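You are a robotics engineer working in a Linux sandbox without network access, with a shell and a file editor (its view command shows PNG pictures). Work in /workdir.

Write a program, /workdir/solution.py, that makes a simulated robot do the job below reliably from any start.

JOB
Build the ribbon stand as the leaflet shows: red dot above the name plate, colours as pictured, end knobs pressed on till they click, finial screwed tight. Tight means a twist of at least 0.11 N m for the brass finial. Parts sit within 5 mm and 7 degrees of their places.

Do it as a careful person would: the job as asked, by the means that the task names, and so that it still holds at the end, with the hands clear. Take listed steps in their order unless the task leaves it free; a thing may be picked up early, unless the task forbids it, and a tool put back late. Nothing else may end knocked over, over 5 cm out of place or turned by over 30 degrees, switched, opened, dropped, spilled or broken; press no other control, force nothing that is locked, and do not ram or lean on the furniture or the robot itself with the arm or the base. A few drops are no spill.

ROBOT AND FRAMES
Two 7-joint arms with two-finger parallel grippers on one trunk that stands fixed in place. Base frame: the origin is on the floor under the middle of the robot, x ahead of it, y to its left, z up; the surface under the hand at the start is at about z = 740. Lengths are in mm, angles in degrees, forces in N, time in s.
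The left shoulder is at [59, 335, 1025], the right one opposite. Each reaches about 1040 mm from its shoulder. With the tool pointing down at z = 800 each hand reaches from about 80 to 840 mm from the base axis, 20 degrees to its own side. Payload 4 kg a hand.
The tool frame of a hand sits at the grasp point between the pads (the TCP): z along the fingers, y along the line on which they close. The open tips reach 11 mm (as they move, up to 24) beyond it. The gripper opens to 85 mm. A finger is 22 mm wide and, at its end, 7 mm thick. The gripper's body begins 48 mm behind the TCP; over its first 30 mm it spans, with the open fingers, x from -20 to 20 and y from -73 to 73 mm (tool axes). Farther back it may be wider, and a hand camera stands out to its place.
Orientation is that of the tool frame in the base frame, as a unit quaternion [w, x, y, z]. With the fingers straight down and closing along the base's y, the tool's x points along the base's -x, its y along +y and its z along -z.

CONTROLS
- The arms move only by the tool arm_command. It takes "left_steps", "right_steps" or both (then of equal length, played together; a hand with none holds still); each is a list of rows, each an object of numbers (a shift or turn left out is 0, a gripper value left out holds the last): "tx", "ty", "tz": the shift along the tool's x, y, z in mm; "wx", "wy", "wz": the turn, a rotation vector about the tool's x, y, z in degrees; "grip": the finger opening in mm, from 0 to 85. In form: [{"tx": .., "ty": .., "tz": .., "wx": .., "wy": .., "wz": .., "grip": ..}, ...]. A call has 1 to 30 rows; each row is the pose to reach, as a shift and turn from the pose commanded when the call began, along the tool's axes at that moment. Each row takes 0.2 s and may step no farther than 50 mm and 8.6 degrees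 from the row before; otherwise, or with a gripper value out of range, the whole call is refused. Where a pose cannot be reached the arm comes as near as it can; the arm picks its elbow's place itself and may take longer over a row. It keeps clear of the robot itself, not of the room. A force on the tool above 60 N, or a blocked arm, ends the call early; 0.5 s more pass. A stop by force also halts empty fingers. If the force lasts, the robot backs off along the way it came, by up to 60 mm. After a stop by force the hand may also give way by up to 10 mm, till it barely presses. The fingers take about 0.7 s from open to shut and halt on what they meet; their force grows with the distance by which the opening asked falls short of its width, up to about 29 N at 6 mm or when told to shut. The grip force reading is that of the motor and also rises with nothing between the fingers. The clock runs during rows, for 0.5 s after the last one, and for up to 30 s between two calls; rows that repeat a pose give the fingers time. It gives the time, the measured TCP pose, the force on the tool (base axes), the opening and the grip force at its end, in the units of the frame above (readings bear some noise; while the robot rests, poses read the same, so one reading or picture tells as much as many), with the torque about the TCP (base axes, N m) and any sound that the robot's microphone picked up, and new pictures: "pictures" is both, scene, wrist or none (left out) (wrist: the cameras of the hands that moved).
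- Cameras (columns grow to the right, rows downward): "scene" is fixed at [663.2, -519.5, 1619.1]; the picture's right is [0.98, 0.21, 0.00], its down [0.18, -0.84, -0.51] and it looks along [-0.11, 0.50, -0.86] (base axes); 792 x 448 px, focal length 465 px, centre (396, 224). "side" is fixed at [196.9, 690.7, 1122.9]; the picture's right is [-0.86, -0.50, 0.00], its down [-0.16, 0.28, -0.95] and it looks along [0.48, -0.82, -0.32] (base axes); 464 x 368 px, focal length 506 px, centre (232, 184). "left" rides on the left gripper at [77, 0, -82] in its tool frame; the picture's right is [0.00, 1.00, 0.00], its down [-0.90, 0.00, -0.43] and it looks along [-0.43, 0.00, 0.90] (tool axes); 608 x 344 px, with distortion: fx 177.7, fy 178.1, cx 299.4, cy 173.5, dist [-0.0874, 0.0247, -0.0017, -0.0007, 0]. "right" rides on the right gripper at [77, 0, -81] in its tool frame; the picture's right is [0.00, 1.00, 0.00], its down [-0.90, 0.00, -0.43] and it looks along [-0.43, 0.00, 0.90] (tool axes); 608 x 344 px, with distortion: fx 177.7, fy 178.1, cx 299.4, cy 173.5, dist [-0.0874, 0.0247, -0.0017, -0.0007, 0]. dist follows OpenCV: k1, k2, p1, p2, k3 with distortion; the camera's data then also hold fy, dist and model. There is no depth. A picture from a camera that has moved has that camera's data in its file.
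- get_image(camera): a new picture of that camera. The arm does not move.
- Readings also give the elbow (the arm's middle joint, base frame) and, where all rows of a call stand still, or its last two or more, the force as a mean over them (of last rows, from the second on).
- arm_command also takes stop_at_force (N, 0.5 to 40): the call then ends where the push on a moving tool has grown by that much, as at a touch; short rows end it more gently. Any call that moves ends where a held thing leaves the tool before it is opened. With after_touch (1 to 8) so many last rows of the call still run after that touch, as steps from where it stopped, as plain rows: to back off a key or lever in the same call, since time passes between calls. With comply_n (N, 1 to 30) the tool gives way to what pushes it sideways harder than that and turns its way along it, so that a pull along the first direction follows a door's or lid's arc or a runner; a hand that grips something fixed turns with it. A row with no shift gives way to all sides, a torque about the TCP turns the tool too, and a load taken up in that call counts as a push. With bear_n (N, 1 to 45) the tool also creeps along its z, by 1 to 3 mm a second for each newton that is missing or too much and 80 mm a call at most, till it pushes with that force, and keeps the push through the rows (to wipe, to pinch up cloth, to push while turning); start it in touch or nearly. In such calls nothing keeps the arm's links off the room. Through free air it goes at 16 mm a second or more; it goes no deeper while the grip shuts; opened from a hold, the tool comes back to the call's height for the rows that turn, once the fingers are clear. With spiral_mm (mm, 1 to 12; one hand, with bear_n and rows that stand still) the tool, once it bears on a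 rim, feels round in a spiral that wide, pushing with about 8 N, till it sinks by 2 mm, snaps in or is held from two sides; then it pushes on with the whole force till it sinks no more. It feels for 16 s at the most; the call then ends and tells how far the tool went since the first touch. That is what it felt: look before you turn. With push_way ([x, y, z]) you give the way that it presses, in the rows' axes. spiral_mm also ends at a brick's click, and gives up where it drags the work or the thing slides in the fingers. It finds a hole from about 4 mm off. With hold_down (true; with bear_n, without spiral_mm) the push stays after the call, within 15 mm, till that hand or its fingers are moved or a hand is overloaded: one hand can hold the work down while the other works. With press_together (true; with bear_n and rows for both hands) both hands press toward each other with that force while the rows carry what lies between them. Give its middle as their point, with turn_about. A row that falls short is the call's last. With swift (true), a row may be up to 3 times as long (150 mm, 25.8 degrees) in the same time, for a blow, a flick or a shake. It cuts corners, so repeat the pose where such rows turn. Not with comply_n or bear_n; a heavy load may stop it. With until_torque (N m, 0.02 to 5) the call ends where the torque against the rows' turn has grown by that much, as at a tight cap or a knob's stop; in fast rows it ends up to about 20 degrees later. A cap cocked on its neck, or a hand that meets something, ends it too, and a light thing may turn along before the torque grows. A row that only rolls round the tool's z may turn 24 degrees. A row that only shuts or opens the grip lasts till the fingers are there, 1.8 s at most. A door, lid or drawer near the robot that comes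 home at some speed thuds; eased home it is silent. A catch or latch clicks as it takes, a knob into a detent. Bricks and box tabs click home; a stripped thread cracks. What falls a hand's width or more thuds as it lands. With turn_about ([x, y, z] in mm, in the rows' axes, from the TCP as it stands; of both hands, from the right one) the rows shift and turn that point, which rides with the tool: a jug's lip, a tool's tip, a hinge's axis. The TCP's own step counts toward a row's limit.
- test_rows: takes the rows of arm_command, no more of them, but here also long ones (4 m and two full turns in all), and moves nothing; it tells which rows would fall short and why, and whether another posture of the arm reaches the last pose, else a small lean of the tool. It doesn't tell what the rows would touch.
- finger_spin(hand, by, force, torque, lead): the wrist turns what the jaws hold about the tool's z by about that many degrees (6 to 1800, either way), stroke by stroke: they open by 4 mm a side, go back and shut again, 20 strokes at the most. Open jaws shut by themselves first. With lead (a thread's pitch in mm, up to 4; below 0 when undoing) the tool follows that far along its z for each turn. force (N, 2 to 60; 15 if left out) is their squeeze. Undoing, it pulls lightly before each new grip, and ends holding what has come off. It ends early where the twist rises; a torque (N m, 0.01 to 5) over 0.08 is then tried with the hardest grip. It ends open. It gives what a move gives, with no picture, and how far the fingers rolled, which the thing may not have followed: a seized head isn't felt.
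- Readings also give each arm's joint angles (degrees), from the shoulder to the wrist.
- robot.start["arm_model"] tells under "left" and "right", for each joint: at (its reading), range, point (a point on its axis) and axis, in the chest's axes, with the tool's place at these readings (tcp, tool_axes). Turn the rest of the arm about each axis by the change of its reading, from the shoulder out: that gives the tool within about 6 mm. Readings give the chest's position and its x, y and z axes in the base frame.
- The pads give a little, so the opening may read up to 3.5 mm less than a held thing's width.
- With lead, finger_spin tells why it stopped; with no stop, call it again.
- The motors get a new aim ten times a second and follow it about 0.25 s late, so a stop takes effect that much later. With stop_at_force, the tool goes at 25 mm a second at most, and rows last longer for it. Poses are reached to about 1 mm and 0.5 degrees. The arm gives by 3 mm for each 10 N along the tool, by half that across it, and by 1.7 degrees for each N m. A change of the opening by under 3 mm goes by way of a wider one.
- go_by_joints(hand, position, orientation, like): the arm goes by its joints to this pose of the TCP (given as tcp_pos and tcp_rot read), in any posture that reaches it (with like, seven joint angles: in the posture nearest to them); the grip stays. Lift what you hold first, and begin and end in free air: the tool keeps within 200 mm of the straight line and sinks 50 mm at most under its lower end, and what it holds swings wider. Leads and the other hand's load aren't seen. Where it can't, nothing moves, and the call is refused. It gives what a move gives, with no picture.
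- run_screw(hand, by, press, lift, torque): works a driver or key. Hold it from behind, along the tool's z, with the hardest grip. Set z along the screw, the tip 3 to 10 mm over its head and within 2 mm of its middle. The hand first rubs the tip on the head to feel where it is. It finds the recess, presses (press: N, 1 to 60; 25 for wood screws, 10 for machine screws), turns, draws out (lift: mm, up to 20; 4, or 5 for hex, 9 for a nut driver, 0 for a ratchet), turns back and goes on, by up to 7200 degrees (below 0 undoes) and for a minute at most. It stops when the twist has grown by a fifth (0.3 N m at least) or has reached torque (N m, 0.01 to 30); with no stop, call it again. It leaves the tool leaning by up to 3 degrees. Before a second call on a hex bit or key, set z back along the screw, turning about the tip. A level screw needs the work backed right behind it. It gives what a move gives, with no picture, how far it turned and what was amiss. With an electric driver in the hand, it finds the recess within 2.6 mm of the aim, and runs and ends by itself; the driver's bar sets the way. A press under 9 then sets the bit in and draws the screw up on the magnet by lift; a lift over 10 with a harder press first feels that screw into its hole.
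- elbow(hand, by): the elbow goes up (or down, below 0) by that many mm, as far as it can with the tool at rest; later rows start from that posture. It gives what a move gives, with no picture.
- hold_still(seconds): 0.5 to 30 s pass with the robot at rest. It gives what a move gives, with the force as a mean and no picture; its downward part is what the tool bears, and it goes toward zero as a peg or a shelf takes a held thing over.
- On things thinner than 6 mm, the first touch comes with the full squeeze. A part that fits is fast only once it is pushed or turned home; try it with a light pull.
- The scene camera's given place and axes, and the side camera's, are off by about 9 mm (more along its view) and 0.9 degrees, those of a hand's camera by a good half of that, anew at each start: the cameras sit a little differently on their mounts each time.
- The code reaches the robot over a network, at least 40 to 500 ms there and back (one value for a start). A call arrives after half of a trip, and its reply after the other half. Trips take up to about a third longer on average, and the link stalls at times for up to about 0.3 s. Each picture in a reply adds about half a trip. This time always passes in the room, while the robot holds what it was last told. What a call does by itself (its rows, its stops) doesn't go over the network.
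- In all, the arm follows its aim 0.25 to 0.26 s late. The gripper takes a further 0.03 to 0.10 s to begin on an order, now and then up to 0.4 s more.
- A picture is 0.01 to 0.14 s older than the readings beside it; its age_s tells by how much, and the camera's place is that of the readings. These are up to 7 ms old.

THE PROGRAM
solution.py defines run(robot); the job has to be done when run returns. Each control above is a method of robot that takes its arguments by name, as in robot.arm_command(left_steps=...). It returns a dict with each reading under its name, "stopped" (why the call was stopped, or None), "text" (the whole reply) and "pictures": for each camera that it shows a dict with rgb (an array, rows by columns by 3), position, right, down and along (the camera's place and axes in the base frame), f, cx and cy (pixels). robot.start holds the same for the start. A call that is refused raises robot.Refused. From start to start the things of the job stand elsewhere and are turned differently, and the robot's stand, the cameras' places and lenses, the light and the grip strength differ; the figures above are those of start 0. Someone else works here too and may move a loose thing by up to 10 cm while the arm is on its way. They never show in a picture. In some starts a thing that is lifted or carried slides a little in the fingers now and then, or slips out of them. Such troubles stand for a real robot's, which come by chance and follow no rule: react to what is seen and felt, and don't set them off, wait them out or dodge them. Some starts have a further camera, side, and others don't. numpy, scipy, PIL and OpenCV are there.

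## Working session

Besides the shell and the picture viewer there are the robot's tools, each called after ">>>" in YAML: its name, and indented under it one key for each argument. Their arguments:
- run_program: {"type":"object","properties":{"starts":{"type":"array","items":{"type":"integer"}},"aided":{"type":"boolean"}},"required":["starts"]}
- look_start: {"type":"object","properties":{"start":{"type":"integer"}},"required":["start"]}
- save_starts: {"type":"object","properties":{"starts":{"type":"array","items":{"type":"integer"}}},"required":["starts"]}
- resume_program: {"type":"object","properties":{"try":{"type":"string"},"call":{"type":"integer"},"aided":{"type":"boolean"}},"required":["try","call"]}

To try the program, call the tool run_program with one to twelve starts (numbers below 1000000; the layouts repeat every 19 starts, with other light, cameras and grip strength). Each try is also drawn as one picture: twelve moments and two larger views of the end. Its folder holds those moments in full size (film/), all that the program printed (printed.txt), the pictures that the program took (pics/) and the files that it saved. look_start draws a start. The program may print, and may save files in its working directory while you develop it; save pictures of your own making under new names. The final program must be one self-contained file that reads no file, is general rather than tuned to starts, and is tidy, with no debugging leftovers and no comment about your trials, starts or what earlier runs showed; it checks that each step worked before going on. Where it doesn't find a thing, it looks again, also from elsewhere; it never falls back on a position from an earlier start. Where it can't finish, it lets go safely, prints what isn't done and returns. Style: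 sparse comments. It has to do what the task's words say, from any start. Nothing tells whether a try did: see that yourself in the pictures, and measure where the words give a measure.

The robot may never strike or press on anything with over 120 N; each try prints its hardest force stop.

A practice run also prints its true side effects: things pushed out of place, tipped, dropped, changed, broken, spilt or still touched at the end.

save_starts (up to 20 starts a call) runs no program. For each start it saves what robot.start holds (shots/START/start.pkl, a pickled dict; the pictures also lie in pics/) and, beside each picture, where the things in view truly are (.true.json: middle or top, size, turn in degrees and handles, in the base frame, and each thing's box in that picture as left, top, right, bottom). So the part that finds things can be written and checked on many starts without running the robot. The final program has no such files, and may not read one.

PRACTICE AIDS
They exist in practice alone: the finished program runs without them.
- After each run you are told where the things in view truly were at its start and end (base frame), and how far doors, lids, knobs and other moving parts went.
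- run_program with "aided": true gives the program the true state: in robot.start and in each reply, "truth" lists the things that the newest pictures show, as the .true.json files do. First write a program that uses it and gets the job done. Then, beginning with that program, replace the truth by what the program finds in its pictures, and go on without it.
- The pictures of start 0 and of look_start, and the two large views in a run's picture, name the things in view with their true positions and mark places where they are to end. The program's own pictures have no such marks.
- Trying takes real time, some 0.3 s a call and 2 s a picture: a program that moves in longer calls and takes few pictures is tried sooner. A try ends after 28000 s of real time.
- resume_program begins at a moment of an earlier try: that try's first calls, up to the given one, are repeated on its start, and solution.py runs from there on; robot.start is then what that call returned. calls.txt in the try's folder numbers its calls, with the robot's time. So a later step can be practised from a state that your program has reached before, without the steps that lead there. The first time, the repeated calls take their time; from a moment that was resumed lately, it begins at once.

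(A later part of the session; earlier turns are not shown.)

View /workdir/v/a.png

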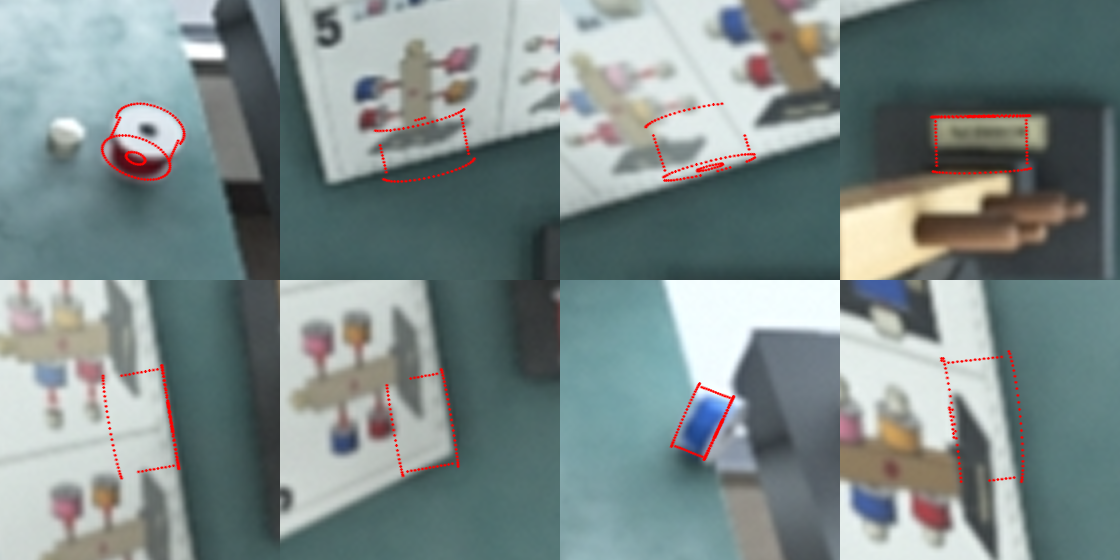

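```bash
cd /workdir && ls && cat t.py && cat build.sh && wc -l src/*
```

```text
_all.py
ag.py
all.txt
build.sh
cover.py
dev.py
devwrap.py
ed.py
ev.py
exp
geo.py
hunt.py
lg.sh
lost.py
m9.pkl
mock.py
mont.py
o.txt
o0
o1
off.py
pics
push.py
r.sh
runs
scenes.pkl
shots
slips.py
solution.py
src
start0
stock.py
t.py
t2.py
tl.py
v
from off import *
ims=[]
for d in ('013_start18','013_start6'):
    R=Run(d); b=R.builder(12); L=b.scene.one(LEAFLET); page=L.pose@_all._page
    pts=page.out(grid(np.linspace(-200,200,9),[-1],np.linspace(5,140,4)))
    best=None
    for i in range(0,40):
        v=R.view(b,i); sc=v.shows(pts,R.builder(max(i,10)).scene.things).mean()**6*cv2.contourArea(cv2.convexHull(np.float32(v.project(pts))))
        if best is None or sc>best[0]: best=sc,v
    ims.append(ortho(best[1],page,X,Z,(-210,210),(0,145),np.zeros(3),2.5,1000))
mont(ims,1,'v/a.png')
cd /workdir
cat src/*.py > solution.py
[ "$1" = dev ] && sed "s/^_DROP = 0/_DROP = ${2:-0}/" devwrap.py >> solution.py
python3 -c "import solution" && wc -l solution.py
  230 src/a_core.py
  131 src/b_shapes.py
  184 src/c_view.py
  307 src/d_find.py
  194 src/e_arm.py
  265 src/f_plan.py
  211 src/g_handle.py
  337 src/h_job.py
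 1859 total
```

```bash
cd /workdir && sed -i '1a import _all' t.py && python3 t.py; cat src/a_core.py src/b_shapes.py
```

```text
"""Builds the ribbon stand: foot, post, finial, spool arms, spools, end knobs."""
import collections
import contextlib
import functools
import itertools

import cv2
import numpy as np
from scipy import ndimage
from scipy.sparse import csgraph
from scipy.spatial.transform import Rotation

X, Y, Z = np.eye(3)
DOWN = np.diag([-1.0, 1.0, -1.0])
TABLE = 740.0


class Trouble(Exception):
    """A step did not work out."""
    thing = None


class Lost(Trouble):
    """A thing has to be looked for."""

    def __init__(self, thing, why):
        super().__init__(f"the {thing} {why}")
        self.thing = thing


class Dropped(Lost):
    """A thing has fallen."""


# ---------------------------------------------------------------- geometry

def vec(*values):
    return np.array(values, float)


def norm(v):
    return np.sqrt(np.einsum("...i,...i", v, v))


def unit(v):
    return v / np.maximum(norm(v), 1e-9)[..., None]


def cross(a, b):
    return vec(a[1] * b[2] - a[2] * b[1], a[2] * b[0] - a[0] * b[2], a[0] * b[1] - a[1] * b[0])


def across(v, axis):
    return v - (v @ axis) * axis


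def sin(degrees):
    return np.sin(np.radians(degrees))


def cos(degrees):
    return np.cos(np.radians(degrees))


def wrap(degrees, period=360):
    return (degrees + period / 2) % period - period / 2


def heading(v):
    return np.degrees(np.arctan2(v[1], v[0]))


def angle(a, b):
    return np.degrees(np.arccos(np.clip(unit(a) @ unit(b), -1, 1)))


def turn(rotvec):
    return cv2.Rodrigues(np.radians(np.asarray(rotvec, float)))[0]


def turn_of(R):
    return Rotation.from_matrix(R).as_rotvec(degrees=True)


def swing(a, b):
    """The shortest turn that takes direction a to direction b."""
    axis = cross(a, b)
    if norm(axis) < 1e-6:
        axis = cross(a, X if abs(a[0]) < 0.9 else Y)
    return turn(unit(axis) * angle(a, b))


def leaning(yaw, tilt=0):
    """Tool axes with the camera uppermost, on the side opposite to yaw."""
    return turn(yaw * Z) @ turn(tilt * Y) @ DOWN


class Pose:
    def __init__(self, p=(0, 0, 0), R=np.eye(3)):
        self.p, self.R = np.array(p, float), R

    def __matmul__(self, other):
        return Pose(self.p + self.R @ other.p, self.R @ other.R)

    def inverse(self):
        return Pose(-self.p @ self.R, self.R.T)

    def out(self, points):
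        return np.asarray(points, float) @ self.R.T + self.p

    def into(self, points):
        return (points - self.p) @ self.R

    def shifted(self, shift):
        return Pose(self.p + shift, self.R)

    def turned(self, R, about):
        return Pose(about + R @ (self.p - about), R @ self.R)

    def toward(self, other, share):
        twist = turn_of(self.R.T @ other.R)
        return Pose(self.p + share * (other.p - self.p), self.R @ turn(share * twist))

    def apart(self, other):
        """The distance and the angle between two poses."""
        return norm(other.p - self.p), np.degrees(np.arccos(np.clip((np.sum(self.R * other.R) - 1) / 2, -1, 1)))

    @property
    def axis(self):
        return self.R[:, 2]


class Box:
    def __init__(self, xs, ys, zs):
        low, high = np.sort(np.array([xs, ys, zs], float)).T
        self.middle, self.half = (low + high) / 2, (high - low) / 2

    def distance(self, points):
        d = np.abs(points - self.middle) - self.half
        return norm(np.maximum(d, 0)) + np.minimum(d.max(-1), 0)

    def hides(self, eye, points, grow):
        ray = points - eye + 1e-9
        a = (self.middle - self.half - grow - eye) / ray
        b = (self.middle + self.half + grow - eye) / ray
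        return np.maximum(np.minimum(a, b).max(-1), 0) < np.minimum(np.maximum(a, b).min(-1), 1)

    def lines(self):
        corners = [vec(*signs) for signs in itertools.product((-1, 1), repeat=3)]
        return [line(self.middle + a * self.half, self.middle + b * self.half)
                for a, b in itertools.combinations(corners, 2) if a @ b == 1]

    def outline(self, eye):
        return []


class Cone:
    """A cone's frustum about the z axis."""

    def __init__(self, z0, z1, r0, r1=None):
        self.z0, self.z1, self.r0 = z0, z1, r0
        self.r1 = r0 if r1 is None else r1
        self.slope = (self.r1 - r0) / (z1 - z0)

    def radius(self, z):
        return self.r0 + self.slope * (z - self.z0)

    def distance(self, points):
        z = points[..., 2]
        side = norm(points[..., :2]) - self.radius(np.clip(z, self.z0, self.z1))
        end = np.maximum(self.z0 - z, z - self.z1)
        return np.hypot(np.maximum(side, 0), np.maximum(end, 0)) + np.minimum(np.maximum(side, end), 0)

    def hides(self, eye, points, grow):
        ray = points - eye + 1e-9
        a, b = (self.z0 - grow - eye[2]) / ray[..., 2], (self.z1 + grow - eye[2]) / ray[..., 2]
        first, last = np.maximum(np.minimum(a, b), 0), np.minimum(np.maximum(a, b), 1)
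        r, dr = self.radius(eye[2]) + grow * np.hypot(1, self.slope), self.slope * ray[..., 2]
        square = norm(ray[..., :2]) ** 2 - dr ** 2 + 1e-9
        linear = ray[..., :2] @ eye[:2] - r * dr
        t = np.stack([first, last, np.minimum(np.maximum(-linear / square, first), last)])
        return (first < last) & ((square * t * t + 2 * linear * t).min(0) + eye[:2] @ eye[:2] < r * r)

    def outline(self, eye):
        ratio = self.radius(eye[2]) / max(norm(eye[:2]), 1e-6)
        if abs(ratio) >= 1 or self.z1 - self.z0 < 2.5:
            return []
        sides = [heading(eye) + sign * np.degrees(np.arccos(ratio)) for sign in (-1, 1)]
        return [line((self.r0 * cos(a), self.r0 * sin(a), self.z0),
                     (self.r1 * cos(a), self.r1 * sin(a), self.z1)) for a in sides]


class Placed:
    """A solid in a frame of its own."""

    def __init__(self, solid, pose):
        self.solid, self.pose = solid, pose

    def distance(self, points):
        return self.solid.distance(self.pose.into(points))

    def hides(self, eye, points, grow):
        return self.solid.hides(self.pose.into(eye), self.pose.into(points), grow)

    def outline(self, eye):
        return []


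def line(a, b):
    """Edge samples as rows of point and tangent."""
    a, b = vec(*a), vec(*b)
    n = int(np.clip(norm(b - a) / 2, 2, 40))
    points = a + ((np.arange(n) + 0.5) / n)[:, None] * (b - a)
    return np.hstack([points, np.tile(unit(b - a), (n, 1))])


def ring(middle, radius, u=X, v=Y):
    a = np.linspace(0, 360, int(np.clip(radius * 3.5, 16, 64)), endpoint=False)[:, None]
    return np.hstack([vec(*middle) + radius * (cos(a) * u + sin(a) * v), cos(a) * v - sin(a) * u])


def grid(xs, ys, zs):
    return np.stack(np.meshgrid(xs, ys, zs, indexing="ij"), -1).reshape(-1, 3).astype(float)


def frame(xs, ys, z):
    corners = [(xs[0], ys[0], z), (xs[1], ys[0], z), (xs[1], ys[1], z), (xs[0], ys[1], z)]
    return [line(a, b) for a, b in zip(corners, corners[1:] + corners[:1])]


# ---------------------------------------------------------------- the parts

class Shape:
    """Solids for sight and clearance, the edges and tints that show, and the ways to lie."""

    def __init__(self, name, solids, edges=(), length=0.0, radius=0.0, tints=(), rests=(), twins=(), stands=True):
        self.name, self.solids, self.edges = name, solids, np.vstack([np.zeros((0, 6)), *edges])
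        self.length, self.radius, self.tints = length, radius, tints
        self.bulk = np.hypot(length / 2, radius)
        self.round = all(isinstance(solid, Cone) for solid in solids)
        self.rests = [Pose(TABLE * Z)] if stands else []
        self.rests += [Pose((TABLE + height) * Z, turn(by)) @ Pose(-length / 2 * Z) for by, height in rests]
        self.twins = [Pose().turned(turn(180 * axis), length / 2 * Z) for axis in twins]


def lathed(name, cones, rings, **more):
    cones = [Cone(*cone) for cone in cones]
    return Shape(name, cones, [ring((0, 0, z), r) for z, r in rings], cones[-1].z1,
                 max(cone.r0 for cone in cones), **more)


# The stand's frame: x along the arms, the name plate and the red dot toward -y.
# As the leaflet shows it: colour, side and the hole's height on the post.
PEGS = (("red", -1, 68.0), ("gold", 1, 104.0), ("blue", -1, 146.0), ("pink", 1, 182.0))
PLATE, SOCKET, POST_TOP, DOT = 12.0, 42.0, 205.0, 124.3
TENON, SHOULDER, THREAD = 30.0, 70.0, 6.0
PLAY = 1.9  # degrees by which the post rocks in the foot, and an arm in the post

_slab, _socket = Box((-75, 75), (-55, 55), (0, PLATE)), Box((-27.5, 27.5), (-21.5, 21.5), (PLATE, 38.5))
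_rims = _slab.lines() + frame((-27.5, 27.5), (-21.5, 21.5), SOCKET) + frame((-20.5, 20.5), (-14.5, 14.5), 38.5)
_label = frame((-36, 36), (-48, -29), PLATE + 0.5)
FOOT = Shape("foot", [_slab, _socket], [rim[1::3] for rim in _rims] + _label + 2 * _label[1::2],
             SOCKET, 93, ["iron"], twins=[Z])
_beam = Box((-20, 20), (-14, 14), (0, POST_TOP))
POST = Shape("post", [_beam, Cone(POST_TOP, 216, 2.8)],
             _beam.lines() + [ring((20 * side, 0, z), 5.9, Y, Z) for _, side, z in PEGS]
             + [ring((0, -14, DOT), 9, X, Z)], 216, 25, ["beech"], [(90 * X, 14), (90 * Y, 20)], [X, Y, Z])
_block = Box((-57, 57), (-57, 57), (0, 30))
HOLDER = Shape("holder", [_block], _block.lines(), 30, 81, ["beech"])
HOLES = [Pose(place) for place in grid((-35, 35), (-35, 35), [8])]
_page = Pose((0, -96, 1), turn(-28 * X))
LEAFLET = Shape("leaflet", [Box((-210, 210), (-93, 96), (1, 6)), Placed(Box((-210, 210), (0, 40), (0, 299)), _page)],
                [line(*_page.out(ends)) for ends in ([(-210, 0, 0), (210, 0, 0)], [(-210, 0, 0), (-210, 0, 200)],
                                                     [(210, 0, 0), (210, 0, 200)])], 265, 232, ["paper"])
ARM = lathed("arm", [(0, 2, 4.2, 6), (2, TENON, 6), (TENON, 69, 7.5), (69, SHOULDER, 7.5, 6.5), (SHOULDER, 82, 4)],
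             [(1.5, 6), (TENON, 7.5), (69, 7.5), (81.5, 3.8)],
             tints=["walnut", "gloss"], rests=[(90 * Y, 7.5)], twins=[X], stands=False)
SPOOL = lathed("spool", [(0, 1.5, 28), (1.5, 28.5, 25), (28.5, 30, 28)], [(0, 28.1), (0, 7.9), (30, 28.1), (30, 7.9)],
               tints=["white", "red", "gold", "blue", "pink"], rests=[(90 * Y, 28)])
KNOB = lathed("knob", [(0, 17, 14), (17, 21, 14, 8.5)], [(0, 14), (17, 14), (0, 4.1)],
              tints=["white"], rests=[(90 * Y, 14), (180 * Y, 10.5)], twins=[X])
FINIAL = lathed("finial", [(0, 11, 9), (11, 15, 9, 14.5), (15, 25, 14.5), (25, 32, 14.5, 9), (32, 36, 9, 1)],
                [(0, 9), (15, 14.5), (25, 14.5)], tints=["brass"], rests=[(74 * Y, 14), (-74 * Y, 14)])


class Thing:
    def __init__(self, shape, pose, colour=None, host=None):
        self.shape, self.pose, self.colour, self.host = shape, pose, colour, host

    def __str__(self):
        return f"{self.colour} {self.shape.name}" if self.colour else self.shape.name

    @property
    def middle(self):
        return self.pose.p + self.shape.length / 2 * self.pose.axis

    @property
    def upright(self):
        return self.pose.axis[2] > 0.9

    @property
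    def balls(self):
        points = self.pose.out(self.shape.edges[::7, :3])
        return np.c_[points, np.zeros(len(points))]

    def at(self, pose):
        return Thing(self.shape, pose, self.colour)

    def distance(self, points):
        local = self.pose.into(points)
        return np.min([solid.distance(local) for solid in self.shape.solids], 0)

    def cuts(self, other):
        return other.distance(self.middle) < 3 or np.mean(other.distance(self.balls[:, :3]) < -5) > 0.1

    def hides(self, eye, points, grow):
        way, bulk = self.middle - eye, self.shape.bulk + max(grow, 0)
        hidden = (unit(points - eye) @ way) ** 2 > way @ way - bulk ** 2
        if hidden.any():
            eye, local = self.pose.into(eye), self.pose.into(points[hidden])
            hidden[hidden] = np.any([solid.hides(eye, local, grow) for solid in self.shape.solids], 0)
        return hidden

    def edges(self, eye):
        """Points and tangents of the edges that face the eye."""
        local = self.pose.into(eye)
        rows = np.vstack([self.shape.edges] + [e for s in self.shape.solids for e in s.outline(local)])
        points, tangents = self.pose.out(rows[:, :3]), rows[:, 3:] @ self.pose.R.T
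        shown = ~self.hides(eye, points, -0.25) & (np.abs((unit(points - eye) * tangents).sum(1)) < cos(15))
        return points[shown], tangents[shown]


def tip_reach(opening):
    """How far the finger tips reach beyond the TCP."""
    return np.sqrt(57.15 ** 2 - (opening / 2 - 4.9) ** 2) - 32.5


@functools.lru_cache(None)
def hand_balls(opening):
    """Balls, as middle and radius in the tool frame, that cover the gripper, its camera and the wrist."""
    tip, half = tip_reach(opening), opening / 2
    balls = [(0, 0, -88, 42), (0, 0, -125, 44), (0, 0, -165, 46), (0, 0, -205, 48), (0, 0, -250, 52),
             (0, 0, -310, 64), (78, 0, -101, 27), (50, 0, -112, 22), (-44, 0, -101, 27)]
    for s in (-1, 1):
        balls += [(x, s * (half + 4), tip - back, 4.5) for x in (-7, 7) for back in (4, 15, 28)]
        balls += [(0, s * (half + 8), tip - back, 8.5) for back in (14, 28)]
        balls += [(0, s * (half + 13), tip - 54, 22), (0, s * (half / 2 + 31), -66, 24), (58, s * 25, -152, 30)]
    return np.array(balls, float)


def gripper(pose, opening):
    tip, half = tip_reach(opening), opening / 2
    solids = [Box((-20, 20), (-66, 66), (-100, -48)), Box((-32, 32), (-40, 40), (-100, -58))]
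    for s in (-1, 1):
        solids += [Box((-11, 11), (s * half, s * (half + 7)), (tip - 38, tip)),
                   Box((-9, 9), (s * half, s * (half + 14)), (tip - 38, tip - 5)),
                   Box((-19, 19), (s * (half - 2), s * (half + 32)), (-60, tip - 37)),
                   Box((-19, 19), (s * max(half - 16, 0), s * half), (-60, tip - 47))]
    return Thing(Shape("gripper", solids, radius=125), pose)
```

```bash
cd /workdir && cat src/c_view.py src/d_find.py
```

```text
# ---------------------------------------------------------------- seeing

# Tints against the table's: logs of red/green, blue/green and green, then their spreads.
TINTS = {"table": ((0, 0, 0), (0.09, 0.08, 0.9)), "iron": ((0.22, 0.02, -0.5), (0.09, 0.09, 0.55)),
         "white": ((0.24, 0, 0.65), (0.1, 0.12, 0.5)), "paper": ((0.24, -0.03, 0.55), (0.1, 0.12, 0.7)),
         "beech": ((0.4, -0.29, 0.35), (0.17, 0.2, 0.8)), "walnut": ((0.54, -0.26, 0), (0.2, 0.18, 1.1)),
         "brass": ((0.45, -0.75, 0.1), (0.2, 0.33, 1.0)), "red": ((1.3, 0.15, -1.1), (0.7, 0.3, 1.2)),
         "gold": ((0.47, -0.65, -0.3), (0.2, 0.45, 1.0)), "blue": ((-0.25, 0.55, -0.6), (0.45, 0.35, 1.0)),
         "pink": ((0.6, 0.15, -0.2), (0.22, 0.15, 0.9)), "gloss": ((0.3, -0.04, 0.3), (0.11, 0.12, 0.6))}


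def sample(image, pixels):
    flat = np.ascontiguousarray(pixels, np.float32).reshape(-1, 2)
    padded = np.zeros((len(flat) // 512 + 1, 512, 2), np.float32)
    padded.reshape(-1, 2)[:len(flat)] = flat
    values = cv2.remap(image, padded, None, cv2.INTER_LINEAR, borderMode=cv2.BORDER_REPLICATE)
    return values.reshape((-1,) + image.shape[2:])[:len(flat)].reshape(pixels.shape[:-1] + image.shape[2:])


class Mount:
    """How a camera truly sits, relative to where it is said to sit."""

    def __init__(self):
        self.pose, self.lever, self.ground = Pose(), None, None


class View:
    def __init__(self, picture, mount, blinds=(), tool=None):
        axes = np.array([picture["right"], picture["down"], picture["along"]], float).T
        self.said = Pose(picture["position"], Rotation.from_matrix(axes).as_matrix())
        if tool is not None:
            if mount.lever is None:
                mount.lever = self.said.into(tool.p)
            self.said.p = tool.p - self.said.R @ mount.lever
        self.mount, self.blinds = mount, list(blinds)
        self.focal = vec(picture["f"], picture.get("fy", picture["f"]))
        self.centre = vec(picture["cx"], picture["cy"]) - 0.5
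        self.lens = picture.get("dist", np.zeros(5))
        self.rgb = cv2.GaussianBlur(np.asarray(picture["rgb"], np.float32), (0, 0), 0.6)
        self.vivid = 2 * self.rgb - self.rgb.mean(-1, keepdims=True)
        self.size = vec(*self.rgb.shape[1::-1])
        self.tint, self.likenesses = None, {}

    @property
    def pose(self):
        return self.said @ self.mount.pose

    def project(self, points):
        local = self.pose.into(points)
        depth = np.maximum(local[..., 2], 0.2 * norm(local))
        x, y = local[..., 0] / depth, local[..., 1] / depth
        k1, k2, p1, p2, k3 = self.lens
        r = x * x + y * y
        gain = 1 + r * (k1 + r * (k2 + r * k3))
        bent = np.stack([x * gain + 2 * p1 * x * y + p2 * (r + 2 * x * x),
                         y * gain + 2 * p2 * x * y + p1 * (r + 2 * y * y)], -1)
        return np.where(local[..., 2:] > 5, bent * self.focal + self.centre, -1e3)

    def shows(self, points, others=(), border=4):
        pixels = self.project(points)
        shown = np.all((pixels > border) & (pixels < self.size - 1 - border), -1)
        eye = self.pose.p
        for things, grow in ((self.blinds, 1.5), (others, 0.5)):
            for thing in things:
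                shown[shown] = ~thing.hides(eye, points[shown], grow)
        return shown

    def balance(self, points):
        """Takes the commonest tint at these points of the table as the one to compare with."""
        red, green, blue = cv2.split(np.log(self.rgb + 6))
        tint = cv2.merge([red - green, blue - green, green])
        if len(points) > 60 or self.mount.ground is None:
            found = sample(tint, self.project(points))
            ground = np.median(found, 0)
            for _ in range(6):
                off = norm((found - ground)[:, :2])
                ground = np.median(found[off <= np.median(off)], 0)
            self.mount.ground = ground
        self.tint = tint - self.mount.ground

    def nearness(self, tint, spread):
        return 1 / (1 + norm((self.tint - np.float32(tint)) / np.float32(spread)) ** 4)

    def likeness(self, tints):
        """A picture of how much each pixel looks like one of these tints."""
        for name in set(tints) - set(self.likenesses):
            self.likenesses[name] = self.nearness(*TINTS[name])
        return np.max([self.likenesses[name] for name in tints], 0)

    def edges(self, thing, others=()):
        """A thing's edge points in sight, with their pixels and their normals in the picture."""
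        points, tangents = thing.edges(self.pose.p)
        shown = self.shows(points, [other for other in others if other is not thing])
        points, tangents = points[shown], tangents[shown]
        pixels = self.project(points)
        along = unit(self.project(points + 0.2 * tangents) - pixels)
        return points, pixels, along[:, ::-1] * (1, -1)

    def steps(self, pixels, normals, reach):
        """Offset along each normal to the likeliest step in colour, and that step's strength."""
        offsets = np.arange(-reach - 1, reach + 1.01, 0.5)
        strip = sample(self.vivid, pixels[:, None] + offsets[:, None] * normals[:, None])
        rise = norm(strip[:, 2:] - strip[:, :-2])
        before, here, after = rise[:, :-2], rise[:, 1:-1], rise[:, 2:]
        strength = here / np.sqrt(strip[:, 2:-2].mean(-1) + 20) * ((here >= before) & (here > after))
        merit = np.sqrt(np.minimum(strength, 4)) * np.exp(-0.7 * (offsets[2:-2] / reach) ** 2)
        best = np.arange(len(pixels)), merit.argmax(1)
        bend = np.minimum(before[best] - 2 * here[best] + after[best], -1e-6)
        fraction = np.clip((before[best] - after[best]) / (2 * bend), -0.5, 0.5)
        return offsets[2:-2][best[1]] + 0.5 * fraction, strength[best]


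def evidence(thing, views, others):
    """How many of a thing's edge points in sight lie on an edge in the pictures, and how many there are."""
    hits = count = 0
    for view in views:
        points, pixels, normals = view.edges(thing, others)
        if len(points):
            slack = max(1.0, 0.8 * view.focal[0] / norm(thing.middle - view.pose.p))
            miss, strength = view.steps(pixels, normals, 1.5)
            at = pixels + miss[:, None] * normals
            over, along = (norm(sample(view.vivid, at + v) - sample(view.vivid, at - v))
                           for v in (0.7 * normals, normals[:, ::-1] * (0.7, -0.7)))
            hits += np.sum(np.clip((strength - 0.25) / 0.4, 0, 1) * (abs(miss) < slack) * (along < 0.45 * over))
            count += len(points)
    return hits, count


def agreement(thing, views, others):
    hits, count = evidence(thing, views, others)
    return hits / max(count, 20)


def merit(thing, views, others):
    return np.dot(evidence(thing, views, others), (1, -0.4))


def freedoms(shifts=(), turns=(), mm=30.0, degrees=30.0, lever=(0, 0, 0)):
    """Columns of the motions that a fit may use, each as long as is likely."""
    columns = [np.r_[mm * v, 0, 0, 0] for v in shifts]
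    columns += [np.radians(degrees) * np.r_[cross(v, lever), v] for v in turns]
    return np.array(columns).reshape(-1, 6).T


def fit(bodies, views, others=(), reaches=(5, 3, 2, 1.5), mounts=()):
    """Moves bodies, each (things, freedoms), and camera mounts till the edges match the views."""
    slack = freedoms((X, Y, Z), (X, Y, Z), 6, 1.5)
    starts = np.cumsum([0] + [free.shape[1] for _, free in bodies] + [6] * len(mounts))
    others = list(others) + [t for things, _ in bodies for t in things if t not in others]
    total = np.zeros(starts[-1])
    for reach in reaches:
        slopes, misses, trusts = [], [], []
        for view, (k, (things, free)) in itertools.product(views, enumerate(bodies)):
            points, pixels, normals = map(np.vstack, zip(*[view.edges(t, others) for t in things]))
            if len(points) < 4:
                continue
            miss, strength = view.steps(pixels, normals, reach)
            pull = np.stack([((view.project(points + 0.1 * v) - pixels) * normals).sum(1) / 0.1
                             for v in (X, Y, Z)], 1)
            slope = np.zeros((len(points), len(total)))
            slope[:, starts[k]:starts[k + 1]] = np.hstack([pull, np.cross(points - things[0].middle, pull)]) @ free
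            if view.mount in mounts:
                at, camera = starts[len(bodies) + mounts.index(view.mount)], view.pose
                slope[:, at:at + 6] = -np.hstack([pull @ camera.R, np.cross(points - camera.p, pull) @ camera.R]) @ slack
            slopes.append(slope)
            misses.append(miss)
            trusts.append(np.clip((strength - 0.3) / 1.7, 0, 1))
        if not slopes:
            return
        slope, miss, trust = np.vstack(slopes), np.concatenate(misses), np.concatenate(trusts)
        step = np.zeros(len(total))
        for spread in reach * vec(1, 0.6, 0.4, 0.3, 0.25, 0.25):
            weighed = slope.T * (trust / (1 + ((miss - slope @ step) / spread) ** 2))
            step = np.linalg.solve(weighed @ slope + np.eye(len(total)), weighed @ miss - total)
        total += step
        for k, (things, free) in enumerate(bodies):
            motion, about = free @ step[starts[k]:starts[k + 1]], things[0].middle
            for thing in things:
                thing.pose = thing.pose.turned(turn(np.degrees(motion[3:])), about).shifted(motion[:3])
        for mount, at in zip(mounts, starts[len(bodies):]):
            motion = slack @ step[at:at + 6]
            mount.pose = mount.pose @ Pose(motion[:3], turn(np.degrees(motion[3:])))


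def resting(thing):
    """The freedoms of a thing that stands or lies somewhere."""
    if abs(thing.pose.axis[2]) > 0.9:
        return freedoms((X, Y), () if thing.shape.round else (Z,))
    return np.hstack([freedoms((X, Y), (Z,)), freedoms((Z,), (unit(np.cross(Z, thing.pose.axis)),), 1.0, 3)])


def likeliest(options, views, others, reaches):
    for option in options:
        fit([([option], resting(option))], views, others, reaches)
    return max(options, key=lambda option: merit(option, views, others))


def ground(points, others):
    """The height above the table of whatever low thing is at these places."""
    heights = np.arange(0, 50, 2.0)
    probes = (points * (1, 1, 0))[..., None, :] + (TABLE + heights)[:, None] * Z
    return np.max([heights * (other.distance(probes) < 0.5) for other in others] + [0 * probes[..., 0]], (0, -1))


def propped(thing, others):
    """A lying thing as it would rest on what is under it."""
    marks = np.linspace(-0.5, 0.5, 12) * thing.shape.length
    heights = ground(thing.middle + marks[:, None] * thing.pose.axis, others)
    lines = [np.polyfit(marks[[i, j]], heights[[i, j]], 1) for i in range(6) for j in range(6, 12)]
    slope, height = max(lines, key=lambda line: line[1])
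    tilt = turn(np.degrees(np.arctan(slope)) * cross(thing.pose.axis, Z))
    return thing.at(thing.pose.turned(tilt, thing.middle).shifted(height * Z))


def settle(seed, rests, views, others):
    """Of the ways in which a thing can lie at the seed's place, the one that the views bear out best."""
    shape = seed.shape
    if shape in (SPOOL, KNOB, FINIAL):
        poses = [Pose(R=turn(yaw * Z)) @ rest for rest in rests
                 for yaw in ([0] if abs(rest.axis[2]) > 0.9 else range(0, 180, 30))]
    elif seed.upright:
        poses = [seed.pose @ Pose(R=turn(yaw * Z)) for yaw in {POST: (0, 45, 90, 135), FOOT: (0, 180)}.get(shape, [0])]
    else:
        poses = [Pose(R=turn((heading(seed.pose.axis) - heading(rest.axis)) * Z)) @ rest for rest in rests
                 if rest.axis[2] < 0.9]
    level = [seed.at(pose.shifted(across(seed.middle - seed.at(pose).middle, Z))) for pose in poses]
    options = [thing.at(thing.pose.shifted(ground(seed.middle, others) * Z)) for thing in level]
    if shape in (ARM, POST) and not seed.upright:
        options += [propped(thing, others) for thing in level]
        options += [thing.at(thing.pose.shifted(ground(thing.balls[:, :3], others).max() * Z)) for thing in level]
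    best = likeliest(options, best_views(seed, views, others, 5), others,
                     (5, 3, 2, 1.5) if shape.bulk < 30 else (8, 5, 3, 2, 1.5))
    twins = [best.at(best.pose @ twin) for twin in [Pose()] + shape.twins]
    twins = [twin for twin in twins if twin.pose.axis[2] > min(rest.axis[2] for rest in rests) - 0.5]
    return likeliest(twins, best_views(best, views, others, 8), others, (4, 3, 2, 1.5))


def best_views(thing, views, others, count):
    def worth(view):
        points = thing.pose.out(thing.shape.edges[::9, :3])
        return view.shows(points, [o for o in others if o is not thing]).mean() / norm(thing.middle - view.pose.p)
    return sorted(views, key=worth, reverse=True)[:count]


class Search:
    """Looks for things by laying the views over each other at several heights above a floor."""
    CELL, HEIGHTS = 4.0, (5, 13, 27, 90, 170)

    def __init__(self, views, screens=(), low=(160, -860), high=(1140, 860), floor=0.0):
        self.views, self.screens, self.floor, self.layers = views, list(screens), floor, {}
        self.xs, self.ys = (np.arange(low[k], high[k], self.CELL) for k in (0, 1))
        self.cells = grid(self.xs, self.ys, [TABLE]).reshape(len(self.xs), -1, 3)
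        self.region = np.full(self.cells.shape[:2], True)

    def lay(self, view, height):
        cells = grid(self.xs[::3], self.ys[::3], [TABLE + self.floor + height])
        coarse = np.float32(np.c_[view.project(cells), view.shows(cells, self.screens)]).reshape(len(self.xs[::3]), -1, 3)
        fine = cv2.warpAffine(coarse, 3.0 * np.eye(2, 3), (len(self.ys), len(self.xs)))
        return fine[..., :2].copy(), np.float32(fine[..., 2] > 0.999)

    def picture(self, view, tints):
        return view.likeness(tints)

    def layer(self, height, tints):
        if height not in self.layers:
            self.layers[height] = [self.lay(view, height) for view in self.views]
        total, weight = 0, 0.5
        for view, (pixels, shown) in zip(self.views, self.layers[height]):
            total = total + shown * cv2.remap(self.picture(view, tints), pixels, None, cv2.INTER_LINEAR)
            weight = weight + shown
        return total / weight

    def table(self):
        patches, count = ndimage.label(ndimage.binary_opening(self.layer(0, ["table"]) > 0.35, iterations=2))
        if not count:
            raise Trouble("the table is not to be seen")
        top = patches == 1 + np.bincount(patches.ravel())[1:].argmax()
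        return Table(*cv2.minAreaRect(np.float32(self.cells[top][:, :2])))

    def response(self, thing, layers):
        """How well each cell, taken as the thing's place, has its tint inside and another around."""
        span = self.CELL * np.arange(-np.ceil((thing.shape.bulk + 16) / self.CELL), 1)
        span = np.r_[span, -span[-2::-1]]
        cuts = {h: (thing.distance(grid(span, span, [TABLE + h])) < 0).reshape(len(span), -1) for h in layers}
        away = self.CELL * ndimage.distance_transform_edt(~np.any(list(cuts.values()), 0))
        around = (away > 6) & (away < 18)
        total = sum(cv2.filter2D(layers[h], -1, np.float32(cut - around * cut.sum() / around.sum()))
                    for h, cut in cuts.items() if cut.any())
        return total / np.sum(list(cuts.values()))

    def seeds(self, shape, rests, allowed, count):
        """The likeliest poses of a shape, each with how well its tint matches."""
        yaws = range(-140, -39, 4) if shape is LEAFLET else range(0, 180, 12)
        poses = [Pose(R=turn(yaw * Z)) @ rest for rest in rests
                 for yaw in ([0] if shape.round and abs(rest.axis[2]) > 0.9 else yaws)]
        if shape is LEAFLET:
            layers = {5: (self.layer(5, ["paper"]) - self.layer(5, ["table"])) / 2}
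        else:
            layers = {h: self.layer(h, shape.tints) for h in self.HEIGHTS if h < max(shape.length, 28)}
        responses = np.array([self.response(Thing(shape, pose), layers) for pose in poses])
        best = responses.max(0)
        peaks = np.argwhere((best == ndimage.maximum_filter(best, 7)) & (best > 0.08) & allowed)
        peaks = sorted(map(tuple, peaks), key=lambda cell: -best[cell])[:count]
        return [(best[i, j], Thing(shape, poses[responses[:, i, j].argmax()].shifted(self.cells[i, j] * (1, 1, 0))))
                for i, j in peaks]


class Hunt(Search):
    """Looks on the table, or on top of the foot or the holder, also for whatever is unlike it."""

    def __init__(self, views, screens, table, base=None):
        if base:
            slab = base.shape.solids[0]
            super().__init__(views, screens, base.pose.p - 200, base.pose.p + 200, 2 * slab.half[2])
            self.region = slab.distance(base.pose.into(self.cells + 5 * Z)) < 0
        else:
            super().__init__(views, screens, *table.bounds)
            self.region = table.inside(self.cells) > 0
        self.spots, self.unlike = self.cells[self.region][::7] + (self.floor + 1) * Z, {}

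    def picture(self, view, tints):
        if view not in self.unlike:
            spots = self.spots[view.shows(self.spots, self.screens)]
            usual = np.median(sample(view.tint, view.project(spots)), 0) if len(spots) else np.zeros(3)
            self.unlike[view] = 1 - view.nearness(usual, (0.09, 0.1, 0.6))
        return self.unlike[view] * (0.12 + 0.88 * view.likeness(tints))


class Table:
    def __init__(self, middle, size, yaw):
        if abs(wrap(yaw, 180)) > 45:
            size = size[::-1]
        self.pose, self.half = Pose((*middle, TABLE), turn(wrap(yaw, 90) * Z)), vec(*size) / 2

    @property
    def bounds(self):
        reach = np.abs(self.pose.R[:2, :2]) @ self.half + 30
        return self.pose.p[:2] - reach, self.pose.p[:2] + reach

    def inside(self, points):
        """How far within the table's edge the points are."""
        return (self.half - np.abs(self.pose.into(points)[..., :2])).min(-1)

    def room(self, points):
        """How far the points are from what stands behind and beside the table."""
        local = self.pose.into(points)
        return np.minimum(self.half[0] - local[..., 0], self.half[1] - np.abs(local[..., 1]))

    def spots(self, step, margin):
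        xs, ys = (np.arange(margin - half, half - margin, step) for half in self.half)
        return self.pose.out(grid(xs, ys, [0]))


class Scene:
    """Where everything is."""
    KIT = ((LEAFLET, 1), (HOLDER, 1), (POST, 1), (FOOT, 1), (SPOOL, 4), (KNOB, 4), (FINIAL, 1))

    def __init__(self):
        self.table, self.things, self.missing = Table((520, 0), (280, 1040), 0), [], []

    def all(self, shape):
        return [thing for thing in self.things if thing.shape is shape]

    def one(self, shape):
        return self.all(shape)[0]

    def besides(self, *things):
        return [thing for thing in self.things if thing not in things]

    def loose(self):
        return [thing for thing in self.things if thing.host is None]

    def riders(self, thing):
        """A thing and all that it carries."""
        return [thing] + [rider for other in self.things if other.host is thing for rider in self.riders(other)]

    def lose(self, thing):
        for rider in self.riders(thing):
            rider.host = None
            self.things.remove(rider)
            self.missing.append(rider)

    def confirm(self, thing, free, views, reaches=(5, 3, 2, 1.5)):
        """Refits a thing with its riders; if they are not there, leaves them and says so."""
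        things = self.riders(thing)
        before = [rider.pose for rider in things]
        fit([(things, free)], views, self.things, reaches)
        hits, count = np.sum([evidence(rider, views, self.things) for rider in things], 0)
        if hits > 0.33 * max(count, 20):
            return True
        for rider, pose in zip(things, before):
            rider.pose = pose
        return False

    def gone(self, thing, views):
        """Whether the views show a thing's place well, and no such thing there."""
        trial, others = thing.at(thing.pose), self.besides(thing)
        fit([([trial], freedoms((X, Y, Z), (), 2))], views, others, (3, 2, 1.5))
        hits, count = evidence(trial, views, others)
        return count > 50 and hits < 0.2 * count

    def balance(self, view):
        spots = self.table.spots(20, 20)
        view.balance(spots[view.shows(spots, self.things)])

    @staticmethod
    def arms_in(holder):
        return [Thing(ARM, holder.pose @ hole, host=holder) for hole in HOLES]

    def sightings(self, search, shape, rests, others, count):
        """Things of a shape that may be there besides the others, each with how well its tint matches."""
        allowed = search.region & (self.table.inside(search.cells) > (80 if shape is LEAFLET else 0))
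        for other in others:
            near = norm(search.cells - other.middle) < other.shape.bulk + 40
            allowed[near] &= other.distance(search.cells[near] + (search.floor + 5) * Z) > 3
        return [(tint, settle(seed, rests, search.views, others))
                for tint, seed in search.seeds(shape, rests, allowed, count)]

    @staticmethod
    def surest(sightings, views, others, least):
        rated = [(agreement(thing, best_views(thing, views, others, 5), others), tint, thing) for tint, thing in sightings]
        found = []
        for edges, tint, thing in sorted(rated, key=lambda rating: -rating[0] * rating[1]):
            if edges > least and not any(thing.cuts(other) for other in found + others if other is not thing.host):
                found.append(thing)
        return found

    def hunt(self, shape, views, others):
        """Where a stray thing may be, however it lies, the surest first."""
        bases = [other for other in others if other.shape in (FOOT, HOLDER) and shape.radius < 50]
        sightings = [each for base in [None] + bases for each in
                     self.sightings(Hunt(views, others, self.table, base), shape, shape.rests, others, 3 if base else 6)]
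        if shape is ARM:
            sightings += [(0.3, arm) for arm in self.arms_in(self.one(HOLDER))]
        return self.surest(sightings, views, others, 0.25 if shape.round else 0.38)

    def take_stock(self, views):
        """Finds the whole kit, and from it how the hands' cameras sit."""
        mounts = list({view.mount: None for view in views})
        search = Search(views)
        on_table = search.table().inside(search.cells) > 10
        marks = [thing for shape, count in ((KNOB, 4), (SPOOL, 3), (HOLDER, 1), (FOOT, 1))
                 for _, thing in search.seeds(shape, shape.rests[:1], on_table, count)]
        fit([([thing], resting(thing)) for thing in marks], views, (), (7, 5, 3, 2), mounts)
        search = Search(views)
        self.table, self.things = search.table(), []
        for shape, count in self.KIT:
            sightings = self.sightings(search, shape, shape.rests[:1], self.things, 2 * count + 1)
            found = self.surest(sightings, views, self.things, 0.38)[:count]
            if len(found) < count:
                raise Trouble(f"a {shape.name} is not to be seen")
            self.things += found
            if shape in (LEAFLET, POST):
                search = Search(views, self.things, *self.table.bounds)
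            if shape is HOLDER:
                self.things += self.arms_in(found[0])
        marks = [thing for thing in self.things if thing.shape in (SPOOL, KNOB, HOLDER, POST)]
        fit([([thing], resting(thing)) for thing in marks], views, self.things, (2, 1.5, 1.5), mounts)
        for thing in self.besides(*marks):
            fit([([thing], resting(thing))], views, self.things, (2, 1.5))
        self.name_colours(views)

    def ribbon(self, spool, views):
        """How much a spool's ribbon looks like each of the leaflet's colours."""
        points = spool.pose.out(np.vstack([ring((0, 0, z), 25.8)[:, :3] for z in (8, 15, 22)]))
        total = np.full(len(PEGS), 1e-3)
        for view in views:
            pixels = view.project(points[view.shows(points, self.things)])
            total += [np.sum(sample(view.likeness([colour]), pixels) ** 2) for colour, _, _ in PEGS]
        return total / total.sum()

    def name_colours(self, views):
        looks = {spool: self.ribbon(spool, views if spool in self.things else [])
                 for spool in self.things + self.missing if spool.shape is SPOOL}
        order = max(itertools.permutations(looks), key=lambda spools: sum(looks[s][k] for k, s in enumerate(spools)))
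        for spool, (colour, _, _) in zip(order, PEGS):
            spool.colour = colour

    def clearance(self, balls, ignoring=()):
        """Each ball's distance from the things, the walls and the robot's shoulders."""
        points, radii = balls[:, :3], balls[:, 3]
        gaps = np.minimum(norm(np.maximum(np.abs(points) - SHOULDER_JOINT, (0, -np.inf, 0))) - 80 - radii, 60)
        if self.things:
            gaps = np.minimum(gaps, self.table.room(points) - radii)
        for thing in self.besides(*ignoring):
            near = norm(points - thing.middle) < thing.shape.bulk + radii + gaps
            if near.any():
                gaps[near] = np.minimum(gaps[near], thing.distance(points[near]) - radii[near])
        return gaps
```

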